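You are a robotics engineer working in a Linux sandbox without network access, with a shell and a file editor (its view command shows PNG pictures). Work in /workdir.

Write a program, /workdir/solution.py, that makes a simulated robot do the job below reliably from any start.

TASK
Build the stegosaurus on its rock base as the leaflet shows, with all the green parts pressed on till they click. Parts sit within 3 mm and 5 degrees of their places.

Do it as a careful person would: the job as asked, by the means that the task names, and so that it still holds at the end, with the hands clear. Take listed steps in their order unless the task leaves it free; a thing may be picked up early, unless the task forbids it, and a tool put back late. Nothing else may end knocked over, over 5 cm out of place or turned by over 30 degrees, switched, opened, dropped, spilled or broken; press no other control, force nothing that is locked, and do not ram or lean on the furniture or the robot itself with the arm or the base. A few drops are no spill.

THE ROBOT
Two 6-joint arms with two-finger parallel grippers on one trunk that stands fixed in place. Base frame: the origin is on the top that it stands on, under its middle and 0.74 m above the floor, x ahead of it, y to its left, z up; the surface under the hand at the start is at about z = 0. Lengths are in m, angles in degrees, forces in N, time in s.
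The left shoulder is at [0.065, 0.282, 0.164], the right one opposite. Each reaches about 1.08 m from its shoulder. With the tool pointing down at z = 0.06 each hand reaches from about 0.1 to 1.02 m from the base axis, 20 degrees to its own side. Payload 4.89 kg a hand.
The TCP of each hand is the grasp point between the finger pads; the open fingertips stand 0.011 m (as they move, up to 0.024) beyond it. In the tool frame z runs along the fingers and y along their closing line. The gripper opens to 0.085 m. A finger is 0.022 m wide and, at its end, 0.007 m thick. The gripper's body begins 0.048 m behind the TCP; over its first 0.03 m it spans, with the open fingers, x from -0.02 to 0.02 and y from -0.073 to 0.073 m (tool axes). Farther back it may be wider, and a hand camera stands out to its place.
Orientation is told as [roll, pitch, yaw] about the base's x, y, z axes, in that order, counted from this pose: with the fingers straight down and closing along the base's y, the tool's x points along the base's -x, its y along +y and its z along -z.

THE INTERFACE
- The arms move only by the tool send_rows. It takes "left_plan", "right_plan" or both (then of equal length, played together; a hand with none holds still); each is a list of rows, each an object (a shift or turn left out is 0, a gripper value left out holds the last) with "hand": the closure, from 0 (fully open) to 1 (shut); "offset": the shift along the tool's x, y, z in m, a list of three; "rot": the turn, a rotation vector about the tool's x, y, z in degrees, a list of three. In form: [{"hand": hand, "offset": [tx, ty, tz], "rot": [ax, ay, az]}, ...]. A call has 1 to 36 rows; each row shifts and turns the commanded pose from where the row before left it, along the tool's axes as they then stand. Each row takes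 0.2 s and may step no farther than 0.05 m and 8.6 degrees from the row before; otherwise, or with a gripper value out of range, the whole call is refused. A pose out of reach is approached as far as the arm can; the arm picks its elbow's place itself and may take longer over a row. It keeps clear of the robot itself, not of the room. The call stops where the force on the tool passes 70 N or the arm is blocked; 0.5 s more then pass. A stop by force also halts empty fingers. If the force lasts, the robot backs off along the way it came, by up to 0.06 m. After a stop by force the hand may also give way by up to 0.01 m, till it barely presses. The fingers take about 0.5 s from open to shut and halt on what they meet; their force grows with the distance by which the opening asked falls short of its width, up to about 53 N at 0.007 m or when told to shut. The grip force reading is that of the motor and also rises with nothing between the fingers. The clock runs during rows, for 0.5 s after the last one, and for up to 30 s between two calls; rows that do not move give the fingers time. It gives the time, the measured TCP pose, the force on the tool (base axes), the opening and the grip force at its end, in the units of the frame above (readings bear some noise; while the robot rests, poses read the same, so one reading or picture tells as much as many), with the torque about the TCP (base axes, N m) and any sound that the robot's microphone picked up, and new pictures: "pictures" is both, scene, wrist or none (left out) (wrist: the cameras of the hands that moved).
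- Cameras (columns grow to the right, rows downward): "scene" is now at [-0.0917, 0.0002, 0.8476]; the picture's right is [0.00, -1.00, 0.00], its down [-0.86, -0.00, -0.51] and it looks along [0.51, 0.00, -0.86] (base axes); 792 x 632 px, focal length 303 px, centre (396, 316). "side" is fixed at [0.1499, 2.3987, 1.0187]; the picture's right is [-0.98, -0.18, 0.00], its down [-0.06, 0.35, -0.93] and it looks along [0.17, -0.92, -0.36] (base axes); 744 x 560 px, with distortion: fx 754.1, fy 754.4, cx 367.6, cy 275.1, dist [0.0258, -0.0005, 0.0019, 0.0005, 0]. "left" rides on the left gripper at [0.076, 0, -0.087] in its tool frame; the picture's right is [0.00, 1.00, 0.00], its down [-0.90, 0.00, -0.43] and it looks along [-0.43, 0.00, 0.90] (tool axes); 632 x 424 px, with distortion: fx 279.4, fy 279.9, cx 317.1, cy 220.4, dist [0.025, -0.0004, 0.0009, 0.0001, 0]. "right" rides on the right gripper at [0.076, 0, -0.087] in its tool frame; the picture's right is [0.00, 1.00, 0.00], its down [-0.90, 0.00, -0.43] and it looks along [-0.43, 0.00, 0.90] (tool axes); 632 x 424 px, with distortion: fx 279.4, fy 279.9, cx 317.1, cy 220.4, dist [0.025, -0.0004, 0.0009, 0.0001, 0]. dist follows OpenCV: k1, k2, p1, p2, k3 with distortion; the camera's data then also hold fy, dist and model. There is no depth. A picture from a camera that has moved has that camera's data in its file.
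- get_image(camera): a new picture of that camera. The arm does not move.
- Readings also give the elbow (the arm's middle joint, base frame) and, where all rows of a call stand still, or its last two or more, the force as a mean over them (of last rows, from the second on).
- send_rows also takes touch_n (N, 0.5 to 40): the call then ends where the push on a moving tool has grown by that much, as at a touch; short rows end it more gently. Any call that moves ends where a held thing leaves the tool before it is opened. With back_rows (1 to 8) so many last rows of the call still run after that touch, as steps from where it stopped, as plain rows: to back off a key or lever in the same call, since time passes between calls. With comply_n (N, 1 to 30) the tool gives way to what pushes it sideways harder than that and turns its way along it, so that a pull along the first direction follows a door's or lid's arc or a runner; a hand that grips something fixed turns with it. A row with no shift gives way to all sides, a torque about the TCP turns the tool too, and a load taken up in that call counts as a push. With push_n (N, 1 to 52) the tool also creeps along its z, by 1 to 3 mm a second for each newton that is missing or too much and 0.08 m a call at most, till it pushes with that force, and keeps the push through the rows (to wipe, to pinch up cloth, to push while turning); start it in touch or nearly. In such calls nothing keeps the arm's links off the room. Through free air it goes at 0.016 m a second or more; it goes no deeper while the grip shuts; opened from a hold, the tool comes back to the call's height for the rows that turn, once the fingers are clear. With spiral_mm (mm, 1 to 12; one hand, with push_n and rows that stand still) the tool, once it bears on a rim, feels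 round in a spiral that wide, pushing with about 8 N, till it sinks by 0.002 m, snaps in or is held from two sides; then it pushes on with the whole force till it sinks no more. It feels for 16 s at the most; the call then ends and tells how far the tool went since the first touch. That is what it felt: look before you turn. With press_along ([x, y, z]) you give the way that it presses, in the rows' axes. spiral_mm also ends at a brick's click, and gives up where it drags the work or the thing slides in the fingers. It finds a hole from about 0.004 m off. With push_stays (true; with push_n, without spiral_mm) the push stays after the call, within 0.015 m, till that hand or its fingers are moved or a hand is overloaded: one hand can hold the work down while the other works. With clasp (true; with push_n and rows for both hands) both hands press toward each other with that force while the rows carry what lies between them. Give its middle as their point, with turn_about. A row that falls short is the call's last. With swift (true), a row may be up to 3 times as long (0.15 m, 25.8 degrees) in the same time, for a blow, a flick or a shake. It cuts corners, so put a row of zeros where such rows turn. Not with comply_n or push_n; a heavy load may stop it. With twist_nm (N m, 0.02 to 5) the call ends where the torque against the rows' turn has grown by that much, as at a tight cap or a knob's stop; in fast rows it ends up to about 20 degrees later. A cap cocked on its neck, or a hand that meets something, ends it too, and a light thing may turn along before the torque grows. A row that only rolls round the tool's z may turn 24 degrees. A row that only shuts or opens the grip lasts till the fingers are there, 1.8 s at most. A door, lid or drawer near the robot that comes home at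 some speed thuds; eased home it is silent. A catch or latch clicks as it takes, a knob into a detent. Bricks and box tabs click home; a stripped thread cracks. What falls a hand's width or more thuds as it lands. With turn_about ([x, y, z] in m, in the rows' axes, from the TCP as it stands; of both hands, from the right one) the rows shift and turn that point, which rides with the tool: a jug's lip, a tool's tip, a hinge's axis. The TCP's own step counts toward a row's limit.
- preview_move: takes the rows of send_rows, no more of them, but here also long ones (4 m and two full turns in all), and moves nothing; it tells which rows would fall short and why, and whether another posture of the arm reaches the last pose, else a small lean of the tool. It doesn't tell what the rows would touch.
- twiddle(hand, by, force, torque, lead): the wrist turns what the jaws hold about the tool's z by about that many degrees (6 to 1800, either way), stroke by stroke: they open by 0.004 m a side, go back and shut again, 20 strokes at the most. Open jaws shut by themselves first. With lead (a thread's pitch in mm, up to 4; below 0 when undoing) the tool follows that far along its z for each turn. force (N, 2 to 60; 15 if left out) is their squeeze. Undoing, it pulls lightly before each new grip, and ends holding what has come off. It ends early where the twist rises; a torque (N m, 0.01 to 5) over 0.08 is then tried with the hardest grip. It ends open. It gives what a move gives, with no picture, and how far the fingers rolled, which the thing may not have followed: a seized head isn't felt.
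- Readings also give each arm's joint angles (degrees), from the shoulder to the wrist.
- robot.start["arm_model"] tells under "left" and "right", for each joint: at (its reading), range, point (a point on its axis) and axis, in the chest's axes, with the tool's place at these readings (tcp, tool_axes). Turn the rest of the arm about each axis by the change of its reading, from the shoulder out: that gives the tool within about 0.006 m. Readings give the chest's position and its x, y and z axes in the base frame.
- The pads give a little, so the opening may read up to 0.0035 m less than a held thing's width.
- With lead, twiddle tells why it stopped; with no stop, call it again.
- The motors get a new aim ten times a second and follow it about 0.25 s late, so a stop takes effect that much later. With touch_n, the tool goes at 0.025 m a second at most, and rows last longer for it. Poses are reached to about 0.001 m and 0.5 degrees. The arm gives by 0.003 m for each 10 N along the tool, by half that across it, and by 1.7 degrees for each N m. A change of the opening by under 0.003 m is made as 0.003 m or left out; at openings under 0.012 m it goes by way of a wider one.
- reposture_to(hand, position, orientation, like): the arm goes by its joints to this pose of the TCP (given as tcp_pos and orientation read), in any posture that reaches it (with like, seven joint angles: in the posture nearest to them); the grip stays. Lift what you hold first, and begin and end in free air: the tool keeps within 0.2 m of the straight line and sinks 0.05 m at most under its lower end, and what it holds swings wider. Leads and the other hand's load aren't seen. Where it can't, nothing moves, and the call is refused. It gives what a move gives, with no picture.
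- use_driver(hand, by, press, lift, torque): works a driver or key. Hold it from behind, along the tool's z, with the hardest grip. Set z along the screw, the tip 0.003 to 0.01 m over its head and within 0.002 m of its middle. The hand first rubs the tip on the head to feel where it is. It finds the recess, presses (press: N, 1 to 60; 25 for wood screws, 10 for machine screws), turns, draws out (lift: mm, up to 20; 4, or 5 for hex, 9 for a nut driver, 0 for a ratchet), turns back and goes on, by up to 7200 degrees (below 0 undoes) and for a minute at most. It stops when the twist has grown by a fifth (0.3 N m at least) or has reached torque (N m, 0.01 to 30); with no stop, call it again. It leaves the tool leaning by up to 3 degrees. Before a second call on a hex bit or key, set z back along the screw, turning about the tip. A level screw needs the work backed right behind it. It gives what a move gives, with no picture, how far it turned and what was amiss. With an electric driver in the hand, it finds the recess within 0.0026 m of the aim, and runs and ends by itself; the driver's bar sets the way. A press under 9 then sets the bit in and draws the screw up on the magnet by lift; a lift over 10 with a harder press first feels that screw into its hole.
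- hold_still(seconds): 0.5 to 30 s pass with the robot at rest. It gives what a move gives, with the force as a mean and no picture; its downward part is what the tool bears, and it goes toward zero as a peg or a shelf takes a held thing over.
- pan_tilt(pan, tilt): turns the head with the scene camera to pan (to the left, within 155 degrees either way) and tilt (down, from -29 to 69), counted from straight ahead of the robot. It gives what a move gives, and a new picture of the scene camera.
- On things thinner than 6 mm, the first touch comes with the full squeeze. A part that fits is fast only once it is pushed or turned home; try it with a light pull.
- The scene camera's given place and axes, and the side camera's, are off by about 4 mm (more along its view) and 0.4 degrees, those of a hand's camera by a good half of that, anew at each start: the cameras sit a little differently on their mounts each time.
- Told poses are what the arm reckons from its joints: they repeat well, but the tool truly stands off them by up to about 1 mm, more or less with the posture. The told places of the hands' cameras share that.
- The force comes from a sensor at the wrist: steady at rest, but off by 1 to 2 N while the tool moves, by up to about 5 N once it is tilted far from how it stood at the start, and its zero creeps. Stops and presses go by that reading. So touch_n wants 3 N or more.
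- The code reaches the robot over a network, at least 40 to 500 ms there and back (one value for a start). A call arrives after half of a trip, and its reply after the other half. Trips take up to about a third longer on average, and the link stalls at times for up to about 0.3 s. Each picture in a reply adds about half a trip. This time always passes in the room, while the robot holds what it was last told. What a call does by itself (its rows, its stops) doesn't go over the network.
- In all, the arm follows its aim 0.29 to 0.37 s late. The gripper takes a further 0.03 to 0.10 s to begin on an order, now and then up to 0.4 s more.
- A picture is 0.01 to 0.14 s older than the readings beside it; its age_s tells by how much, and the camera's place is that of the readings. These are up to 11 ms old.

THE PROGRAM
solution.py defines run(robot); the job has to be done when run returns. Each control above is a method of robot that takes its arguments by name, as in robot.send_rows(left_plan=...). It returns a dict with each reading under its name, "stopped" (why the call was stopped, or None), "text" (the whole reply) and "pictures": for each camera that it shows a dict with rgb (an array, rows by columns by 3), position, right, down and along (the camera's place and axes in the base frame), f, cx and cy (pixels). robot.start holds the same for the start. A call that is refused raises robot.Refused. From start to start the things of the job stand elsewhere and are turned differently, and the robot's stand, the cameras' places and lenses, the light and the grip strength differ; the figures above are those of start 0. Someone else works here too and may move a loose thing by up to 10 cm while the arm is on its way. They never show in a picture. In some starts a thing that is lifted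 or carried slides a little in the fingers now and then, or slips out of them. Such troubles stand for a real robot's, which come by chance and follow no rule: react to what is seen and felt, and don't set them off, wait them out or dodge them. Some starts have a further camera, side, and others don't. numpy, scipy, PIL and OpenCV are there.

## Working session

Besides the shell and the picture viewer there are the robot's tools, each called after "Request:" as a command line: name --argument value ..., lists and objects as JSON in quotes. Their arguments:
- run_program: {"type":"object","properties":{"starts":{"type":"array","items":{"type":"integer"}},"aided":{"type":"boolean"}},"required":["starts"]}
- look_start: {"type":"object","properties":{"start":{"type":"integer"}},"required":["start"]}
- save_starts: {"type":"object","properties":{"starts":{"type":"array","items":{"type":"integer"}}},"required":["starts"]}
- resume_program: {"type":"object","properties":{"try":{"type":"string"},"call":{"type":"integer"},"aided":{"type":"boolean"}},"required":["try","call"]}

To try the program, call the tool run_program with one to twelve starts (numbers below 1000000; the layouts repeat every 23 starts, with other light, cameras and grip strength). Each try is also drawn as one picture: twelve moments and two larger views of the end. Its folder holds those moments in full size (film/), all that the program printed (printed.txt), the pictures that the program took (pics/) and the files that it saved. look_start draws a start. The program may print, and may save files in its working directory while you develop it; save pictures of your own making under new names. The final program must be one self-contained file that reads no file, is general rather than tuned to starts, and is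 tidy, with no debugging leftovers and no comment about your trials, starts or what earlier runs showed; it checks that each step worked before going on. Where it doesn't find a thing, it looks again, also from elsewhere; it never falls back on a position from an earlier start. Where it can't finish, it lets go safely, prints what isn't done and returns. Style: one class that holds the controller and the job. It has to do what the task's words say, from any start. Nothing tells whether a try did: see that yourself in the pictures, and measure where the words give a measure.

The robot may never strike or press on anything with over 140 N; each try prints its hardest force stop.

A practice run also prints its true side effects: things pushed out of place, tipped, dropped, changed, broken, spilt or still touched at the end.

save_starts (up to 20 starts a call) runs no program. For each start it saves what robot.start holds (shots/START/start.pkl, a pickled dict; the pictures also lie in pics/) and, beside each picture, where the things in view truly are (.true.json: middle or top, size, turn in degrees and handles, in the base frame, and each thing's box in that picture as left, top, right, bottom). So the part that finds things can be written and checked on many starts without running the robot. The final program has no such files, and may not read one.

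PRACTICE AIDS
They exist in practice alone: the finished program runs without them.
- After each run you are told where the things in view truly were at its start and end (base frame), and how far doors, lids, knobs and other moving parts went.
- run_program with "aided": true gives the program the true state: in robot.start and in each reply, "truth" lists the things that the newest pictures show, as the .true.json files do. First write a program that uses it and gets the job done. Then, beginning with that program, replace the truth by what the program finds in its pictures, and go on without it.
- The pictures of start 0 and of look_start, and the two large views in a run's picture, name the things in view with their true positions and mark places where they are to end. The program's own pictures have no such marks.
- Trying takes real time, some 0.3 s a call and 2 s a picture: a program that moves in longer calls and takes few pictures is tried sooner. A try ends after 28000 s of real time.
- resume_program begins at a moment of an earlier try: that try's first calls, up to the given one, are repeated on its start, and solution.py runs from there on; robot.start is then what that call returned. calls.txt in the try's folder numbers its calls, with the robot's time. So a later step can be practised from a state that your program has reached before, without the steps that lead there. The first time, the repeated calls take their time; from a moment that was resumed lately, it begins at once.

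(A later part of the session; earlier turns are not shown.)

```bash
cd /workdir && wc -l dev/core.py && sed -n 1,420p dev/core.py
```

```text
1812 dev/core.py
"""Builds the stegosaurus kit on its rock base. Lengths are in mm and angles in degrees."""
import re
from functools import lru_cache
from itertools import chain, islice, product
from types import SimpleNamespace as Record

import cv2
import numpy as np
from numpy.linalg import inv, norm
from scipy.spatial import ConvexHull
from scipy.spatial.transform import Rotation


# ---------------------------------------------------------------- frames

def frame(x=0.0, y=0.0, z=0.0, roll=0.0, pitch=0.0, yaw=0.0):
    pose = np.eye(4)
    pose[:3, :3] = Rotation.from_euler("xyz", [roll, pitch, yaw], degrees=True).as_matrix()
    pose[:3, 3] = x, y, z
    return pose


def unframe(pose):
    return np.r_[pose[:3, 3], Rotation.from_matrix(pose[:3, :3]).as_euler("xyz", degrees=True)]


def apply(pose, points):
    return np.asarray(points, float) @ pose[:3, :3].T + pose[:3, 3]


def unit(vectors):
    return vectors / (norm(vectors, axis=-1, keepdims=True) + 1e-12)


def wrap(angle, period=360):
    return (angle + period / 2) % period - period / 2


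def upright(pose):
    x, y, z, _, _, yaw = unframe(pose)
    return frame(x, y, z, yaw=yaw)


DOWN = np.diag([-1.0, 1.0, -1.0, 1.0])  # the tool's axes at orientation zero


# ---------------------------------------------------------------- the kit

def mirrored(*points):
    """The points (x, half width, z) on both sides of the middle plane."""
    return np.array([(x, side * y, z) for x, y, z in points for side in (1, -1)], float)


def block(x, y, length, width, low, high):
    return mirrored(*[(end * length / 2, width / 2, z) for end in (1, -1) for z in (low, high)]) + (x, y, 0)


def slot(x, y, length, width, z, slope=0.0):
    return np.array([(x + a * length / 2, y + b * width / 2, z + a * slope * length / 2)
                     for a, b in ((1, 1), (1, -1), (-1, -1), (-1, 1))])


def level(outline, z):
    return np.c_[outline, np.full(len(outline), z)]


def faces(solids):
    """The bounding planes of convex solids, padded to one array."""
    sets = [np.unique(ConvexHull(solid).equations.round(6), axis=0) for solid in solids]
    most = max(map(len, sets))
    return np.array([np.vstack([planes] + [planes[:1]] * (most - len(planes))) for planes in sets])


def outside(planes, points):
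    """How far the nearest of the points lies outside convex solids."""
    return (np.tensordot(points, planes[..., :3], (1, 2)) + planes[..., 3]).max(2).min()


def shape(solids, slots=(), colour=None, **facts):
    """A thing made of convex solids, with sample points along its edges and round its slots."""
    corners = np.vstack(solids)
    edges = [(a, b, True) for rim in slots for a, b in zip(rim, np.roll(rim, 1, axis=0))]
    for solid in solids:
        hull = ConvexHull(solid)
        for face, (triangle, neighbours) in enumerate(zip(hull.simplices, hull.neighbors)):
            for k, other in enumerate(neighbours):
                if other > face and hull.equations[face, :3] @ hull.equations[other, :3] < 0.9995:
                    edges.append((solid[triangle[k - 1]], solid[triangle[k - 2]], False))
    samples = {}
    for a, b, is_rim in edges:
        length = norm(b - a)
        count = int(max(1, (length - 1.6) / (0.9 + length / 60)))
        margin = min(0.8 / length, 0.4)
        for t in margin + (1 - 2 * margin) * (np.arange(count) + 0.5) / count:
            point = a + t * (b - a)
            samples[tuple(point.round(2))] = (*point, *unit(b - a), is_rim)
    samples = np.array(list(samples.values()))
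    middle = (corners.min(0) + corners.max(0)) / 2
    return Record(solids=solids, corners=corners, planes=faces(solids), points=samples[:, :3],
                  along=samples[:, 3:6], rim=samples[:, 6] > 0, middle=middle, colour=colour,
                  radius=norm(corners - middle, axis=1).max(), **facts)


def gap_between(one, pose, other, other_pose):
    """The gap between two shapes; below zero where they meet."""
    into = inv(pose) @ other_pose
    return min(outside(one.planes, apply(into, np.vstack([other.corners, other.points[::5]]))),
               outside(other.planes, apply(inv(into), np.vstack([one.corners, one.points[::5]]))))
< truncated lines 184-209 >
...ck on its stand
ROCK = np.array([(-97.8, 27.9), (-46.6, 54), (65.1, 52.2), (104.2, 23.3),
                 (100.5, -32.5), (55.8, -57.7), (-79.1, -55.9), (-102.5, -18.7)])
KIT = {
    "base": shape(
        [np.vstack([level(ROCK, 14), level(1.08 * ROCK, 6), level(1.08 * ROCK, 0)])]
        + [block(x, side * y, length, 6, 13, 20) for x, y, length in ((-45, 13.5, 8), (45, 19, 14))
           for side in (1, -1)],
        [slot(0, -46, 44.5, 5.5, 14)], outline=level(ROCK, 14), period=360),
    "rack": shape([block(0, 0, 270, 100, 0, 10.2)], outline=slot(0, 0, 270, 100, 10.2), period=180),
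    "leaflet": shape([apply(BOARD, block(0, 1.5, 420, 3, 0, 297))],
                     outline=apply(BOARD, [(-210, 0, 0), (210, 0, 0), (210, 0, 297), (-210, 0, 297)]), period=360),
    "thin leg": leg((11, 8.5, 0), (11, 8.5, 10), (9, 7.5, 16), (11, 8.5, 29), (9, 8.5, 36)),
    "thick leg": leg((13, 10, 0), (13, 10, 10), (11, 9, 16), (17, 10, 29), (15, 10, 36)),
    "belly": shape(
        [mirrored((-86, 15, 24), (-50, 22, 24), (0, 27, 24), (50, 24, 24), (86, 16, 24), (-86, 14, 15),
                  (86, 16, 15), (-52, 25.5, 11), (55, 29, 12), (-66, 12, 0), (-53, 22, 0), (54, 27.7, 0),
                  (68, 15, 0))]
        + [block(x, 0, length, 12, 23, 30) for x, length in ((-71, 8), (0, 30), (71, 14))],
        colour="cream", period=360, grip=Record(x=0, tip=8, turn=0, width=56)),
    "back": shape(
        [mirrored(*[(end * x, y, z) for end in (1, -1) for x, y, z in (
            (55, 20, 0), (55, 18, 12), (55, 7, 27), (20, 26, 0), (22, 24, 17), (18, 7, 37))])],
        [slot(-38, 0, 13.5, 5.5, 31.6, 0.27), slot(0, 0, 16.5, 5.5, 37), slot(38, 0, 13.5, 5.5, 31.6, -0.27)],
        colour="green", period=180, grip=Record(x=0, tip=3, turn=0, width=51)),
    "neck": shape(
        [mirrored((14.5, 19, 0), (14.5, 18, 12), (14.5, 7, 27), (-62, 11, 0), (-62, 11, 10), (-62, 6, 17)),
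         block(-72.4, 0, 22.8, 18, 0, 4.7), block(-73, 0, 6, 9, 4, 11)],
        [slot(-40, 0, 8.5, 5.5, 19.9, 0.13), slot(-12, 0, 10.5, 5.5, 23.5, 0.13)],
        colour="green", period=360, grip=Record(x=-9, tip=3, turn=0, width=35)),
    "tail": shape(
        [mirrored((-14.5, 19, 0), (-14.5, 18, 12), (-14.5, 7, 27), (112.2, 9.8, 0), (112.2, 9.9, 7),
                  (112.2, 6.8, 15.5), (142, 3, 0), (142, 3, 4), (142, 2, 7))],
        [slot(x, 0, length, width, 25.7 - 0.091 * x, -0.091)
         for x, length, width in ((16, 10.5, 5.5), (46, 8.5, 5.5), (76, 5.5, 8.5), (104, 5.5, 8.5))],
        colour="green", period=360, grip=Record(x=9, tip=3, turn=180, width=35)),
    "head": shape(
        [mirrored((-34, 5, 0), (-37, 4, 5), (-32, 4, 11), (-12, 12, 0), (-11, 12.2, 12), (-12, 6, 20),
                  (9.5, 11, 0), (9.5, 11, 12), (6, 6, 20))],
        colour="green", period=360, grip=Record(x=-5, tip=3, turn=0, width=24)),
    "red plate": plate("red", 8, 18, 26.4, 48.4),
    "orange plate": plate("orange", 6.5, 15, 23.4, 41.4),
    "yellow plate": plate("yellow", 5, 12, 20.4, 34.4),
    "pink plate": plate("pink", 4, 9.5, 18.3, 29.3),
    "spike": spike(),
    "plaque": shape([block(0, 0, 44, 5, 0, 8.31), block(0, 0, 52, 5, 8.3, 24.2)], colour="black", period=180,
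                    grip=Record(x=0, tip=11, turn=0, width=5)),
}
RACK_SLOTS = [frame(x, y, 4.4) for x in (-100, -50, 0, 50, 100) for y in (30, -30)]

# Hue (the angle of log red/green and log blue/green), its tolerance, and the least strength.
COLOURS = {"green": (-138, 25, 0.2), "cream": (-75, 15, 0.13), "red": (2, 10, 0.3),
           "orange": (-36, 18, 0.3), "yellow": (-78, 15, 0.35), "pink": (24, 12, 0.18)}


# ---------------------------------------------------------------- the hand

STROKE = 85.0


def reach(opening):
    """How far the fingertips stand beyond the TCP."""
    return np.interp(opening, [0, 8, 17, 34, 42, 51, 68, 85], [24, 24.3, 24.1, 23.3, 22, 20.7, 16.8, 10.8])


CAMERA = block(70, 0, 60, 60, -120, -68)


def gripper(opening):
    """Convex solids that enclose the gripper, in the tool's frame."""
    tip, pad = reach(opening), opening / 2
    finger = [block(0, pad + 3.7, 23.6, 8.5, tip - 39, tip + 0.8),
              np.vstack([block(0, pad + 7, 16, 4, tip - 9, tip - 8), block(0, pad + 18, 20, 28, tip - 50, tip - 46)]),
              np.vstack([block(0, pad + 12, 30, 28, tip - 56, tip - 38), block(0, 22, 42, 40, -90, -70),
                         block(0, pad + 28, 30, 16, tip - 62, tip - 48)])]
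    return finger + [solid * (1, -1, 1) for solid in finger] + [block(0, 0, 80, 80, -140, -62)]


@lru_cache(maxsize=None)
def hand_shape(opening):
    return shape(gripper(opening) + [CAMERA])


WRIST = shape(gripper(40) + [CAMERA, block(0, 0, 124, 124, -300, -140)])


def arm_spheres(start, hand, goal):
    """Spheres (x, y, z, radius) that cover an arm with its tool at a pose."""
    model, chest = start["arm_model"][hand], 1000 * np.array(start["chest position"])
    joints = [(1000 * np.array(point) + chest, np.array(axis))
              for point, axis in zip(model["point"], model["axis"]) if any(axis)]
    rest = frame(*1000 * np.array(model["tcp"]) + chest)
    rest[:3, :3] = np.transpose(model["tool_axes"])
    angles = np.zeros(len(joints))
    for _ in range(40):
        link, points, axes = np.eye(4), [], []
        for (point, axis), angle in zip(joints, angles):
            points.append(apply(link, point))
            axes.append(link[:3, :3] @ axis)
            turn = np.eye(4)
            turn[:3, :3] = Rotation.from_rotvec(axis * angle).as_matrix()
            link = link @ frame(*point) @ turn @ frame(*-point)
        tool, points, axes = link @ rest, np.array(points), np.array(axes)
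        error = np.r_[(goal - tool)[:3, 3], 300 * Rotation.from_matrix((goal @ inv(tool))[:3, :3]).as_rotvec()]
        if norm(error) < 1:
            break
        jacobian = np.c_[np.cross(axes, tool[:3, 3] - points), 300 * axes]
        change = np.linalg.solve(jacobian @ jacobian.T + 100 * np.eye(len(joints)), jacobian @ error)
        angles += change * min(1, 0.4 / abs(change).max())
    elbow = points[2] + axes[1] * ((points[1] - points[2]) @ axes[1])
    links = [(points[0], points[1], 62), (points[1], elbow, 58), (points[2], points[3], 45),
             (points[3], points[4], 62), (points[4], points[5], 55), (points[5], apply(tool, (0, 0, -60)), 45),
             (apply(tool, (0, 0, -95)), apply(tool, (70, 0, -95)), 38)]
    return np.vstack([np.linspace([*a, radius], [*b, radius], 15) for a, b, radius in links])


def head_grip(lean):
    """The tool's pose, relative to the head, for holding the model by it."""
    return frame(-5, 0, 7, pitch=-lean) @ frame(z=16) @ DOWN


def leaflet_gap(pose, spheres):
    local = apply(inv(pose @ BOARD), spheres[:, :3])
    return (norm(local - local.clip([-210, 0, 0], [210, 3, 297]), axis=1) - spheres[:, 3]).min()


# ---------------------------------------------------------------- pictures

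def camera_pose(picture):
    left, _, right = np.linalg.svd(np.c_[picture["right"], picture["down"], picture["along"]])
    pose = np.eye(4)
    pose[:3, :3], pose[:3, 3] = left @ right, 1000 * np.asarray(picture["position"])
    return pose


def project(view, points):
    """Pixels of points in the camera's frame."""
    x, y = points[..., 0] / points[..., 2], points[..., 1] / points[..., 2]
    k1, k2, p1, p2 = view.dist[:4]
    r = np.minimum(x * x + y * y, 4)
    gain = 1 + k1 * r + k2 * r * r
    bent = np.stack([x * gain + 2 * p1 * x * y + p2 * (r + 2 * x * x),
                     y * gain + 2 * p2 * x * y + p1 * (r + 2 * y * y)], -1)
    return bent * view.focal + view.centre


def pixels(view, points):
    return project(view, apply(inv(view.camera), points))


def point_at(view, pixel, z):
    """The point at height z that a pixel shows."""
    ray = np.r_[(pixel - view.centre) / view.focal, 1]
    for _ in range(4):
        ray[:2] += (pixel - project(view, ray)) / view.focal
    ray, eye = view.camera[:3, :3] @ ray, view.camera[:3, 3]
    return eye + ray * (z - eye[2]) / ray[2]


def sample(image, where):
    return cv2.remap(image, where.astype(np.float32), None, cv2.INTER_CUBIC)


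def cast(planes, eye, rays):
    """The distance along each ray to the nearest solid, and the normal of the face that it meets."""
    slant = np.tensordot(rays, planes[..., :3], (1, 2))
    t = -(planes[..., :3] @ eye + planes[..., 3]) / np.where(abs(slant) < 1e-12, 1e-12, slant)
    entries = np.where(slant < 0, t, -np.inf)
    enter, leave = entries.max(2), np.where(slant >= 0, t, np.inf).min(2)
    enter = np.where((enter < leave) & (enter > 0), enter, np.inf)
    each, solid = np.arange(len(rays)), enter.argmin(1)
    return enter[each, solid], planes[solid, entries[each, solid].argmax(1), :3]


def visible_edges(view, kind, pose, blockers):
    """Which of a thing's edge samples show as clean edges in a view, and which of those are outlines."""
    model = KIT[kind]
    local = apply(inv(view.camera) @ pose, model.points)
    at = project(view, local)
    size = np.array(view.image.shape[1::-1])
    index = np.flatnonzero((local[:, 2] > 20) & (at > 8).all(1) & (at < size - 8).all(1))
    eye = apply(inv(pose), view.camera[:3, 3])
    rays, distance = unit(model.points[index] - eye), norm(model.points[index] - eye, axis=1)
    across = np.cross(rays, model.along[index])
    good, across = norm(across, axis=1) > 0.3, unit(across)
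    (depth_a, normal_a), (depth_b, normal_b) = (cast(model.planes, eye, rays + s * 2e-4 * across) for s in (1, -1))
    near, far = np.minimum(depth_a, depth_b), np.maximum(depth_a, depth_b)
    outline = np.isinf(far)
    good &= abs(near - distance) < np.where(outline, 1.5, 0.5)
    good &= (far > near + 1) | ((normal_a * normal_b).sum(1) < 0.95) | model.rim[index]
    for side, depth, normal in ((1, depth_a, normal_a), (-1, depth_b, normal_b)):
        depth_beside, normal_beside = cast(model.planes, eye, rays + side * 0.007 * across)
        good &= (np.isinf(depth) == np.isinf(depth_beside)) & (outline | ((normal * normal_beside).sum(1) > 0.8))
    for planes, place in blockers:
        into = inv(place) @ pose
        for side in (1, -1):
            beside = (rays[good] + side * 0.008 * across[good]) @ into[:3, :3].T
            good[good] = cast(planes, apply(into, eye), beside)[0] > distance[good] - 1
    return index[good], (outline | model.rim[index])[good]


def find_edges(view, at, along, radius):
    """The colour edge across each expected one: its place, its normal and a weight."""
    normal = along @ [[0, 1], [-1, 0]]
    steps = np.arange(-radius - 1, radius + 1.01, 0.25)
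    line = at[:, None] + normal[:, None] * steps[:, None]
    profile = sum(sample(view.image, line + k * along[:, None]) for k in (-1, 0, 1)) / 3
    slope, steps = norm(profile[:, 4:] - profile[:, :-4], axis=2), steps[2:-2]
    peak = (slope[:, 1:-1] >= slope[:, :-2]) & (slope[:, 1:-1] > slope[:, 2:])
    merit = peak * np.sqrt(slope[:, 1:-1]) * np.exp(-(steps[1:-1] / radius) ** 2)
    best, each = merit.argmax(1) + 1, np.arange(len(at))
    before, top, after = (slope[each, best + k] for k in (-1, 0, 1))
    offset = steps[best] + np.clip(0.125 * (before - after) / np.minimum(before - 2 * top + after, -1e-6), -0.2, 0.2)
    return at + normal * offset[:, None], normal, np.clip((top - 2.5) / 12, 0, 1) * (merit.max(1) > 0)


def colour_mask(view, colour):
    red, green, blue = np.moveaxis(np.log(view.image / view.grey + 0.1), 2, 0)
    strength = np.hypot(red - green, blue - green)
    if colour == "ivory":
        around = cv2.morphologyEx(green, cv2.MORPH_OPEN, np.ones((19, 19), np.uint8))
        mask = (strength < 0.16) & (green > around + 0.1) & (green > 0.05)
    elif colour == "black":
        mask = (strength < 0.16) & (green < -0.8)
    else:
        hue, tolerance, least = COLOURS[colour]
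        mask = (abs(wrap(np.degrees(np.arctan2(blue - green, red - green)) - hue)) < tolerance) & (strength > least)
    return mask.astype(np.uint8)


def silhouette(view, solids, pose, corner=(0, 0), size=None):
    mask = np.zeros(size or view.image.shape[:2], np.uint8)
    for solid in solids:
        outline = cv2.convexHull(((pixels(view, apply(pose, solid)) - corner) * 16).astype(np.int32))
        cv2.fillConvexPoly(mask, outline, 255, cv2.LINE_8, 4)
    return mask > 0


def match_blob(view, blob, corner, kind):
    """The pose of a standing part whose silhouette covers a blob best, and their overlap."""
    model = KIT[kind]
    centre = np.argwhere(blob).mean(0)[::-1] + corner
    aim = point_at(view, centre, model.middle[2])

    def attempt(yaw):
        pose = frame(*aim, yaw=yaw) @ frame(*-model.middle)
        drawn = silhouette(view, model.solids, pose, corner, blob.shape)
        if drawn.any():
            seen = point_at(view, np.argwhere(drawn).mean(0)[::-1] + corner, model.middle[2])
            pose[:2, 3] += (aim - seen)[:2]
            drawn = silhouette(view, model.solids, pose, corner, blob.shape)
        return (drawn & blob).sum() / (drawn | blob).sum(), yaw, pose, drawn.sum()

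    if not 0.5 < attempt(0)[3] / blob.sum() < 2.2:
        return None, 0.0
    coarse = max((attempt(yaw) for yaw in range(0, model.period, 12)), key=lambda result: result[0])
    best = max((attempt(coarse[1] + turn) for turn in range(-8, 9, 2)), key=lambda result: result[0])
    return best[2], best[0]


def standing_parts(view):
    """(kind, pose, overlap) of the green parts and the belly that a view shows standing on the table."""
    found = []
    for colour in ("green", "cream"):
        mask = cv2.morphologyEx(colour_mask(view, colour), cv2.MORPH_OPEN, np.ones((3, 3), np.uint8))
        for contour in cv2.findContours(mask, cv2.RETR_EXTERNAL, cv2.CHAIN_APPROX_NONE)[0]:
            x, y, width, height = cv2.boundingRect(contour)
            if cv2.contourArea(contour) < 40 or min(x, y) < 2 or x + width > mask.shape[1] - 2:
                continue
            margin = max(width, height) // 2
            corner = np.array([x - margin, y - margin])
            blob = np.zeros((height + 2 * margin, width + 2 * margin), np.uint8)
            blob = cv2.drawContours(blob, [contour - corner], 0, 1, -1) > 0
            matches = [(kind, *match_blob(view, blob, corner, kind))
                       for kind in KIT if KIT[kind].colour == colour]
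            best = max(matches, key=lambda match: match[2])
            if best[2] > 0.68:
                found.append(best)
    return found


def find_outline(views, kind, xs, ys, yaws):
    """The pose on a grid at which a large thing's outline lies best on the pictures' edges."""
    outline = KIT[kind].outline
    spans = [(a, b, int(norm(b - a) / 30) + 3) for a, b in zip(outline, np.roll(outline, 1, axis=0))]
    points = np.array([a + (b - a) * (k + 0.5) / count for a, b, count in spans for k in range(count)])
    along = np.array([unit(b - a) for a, b, count in spans for _ in range(count)])
```

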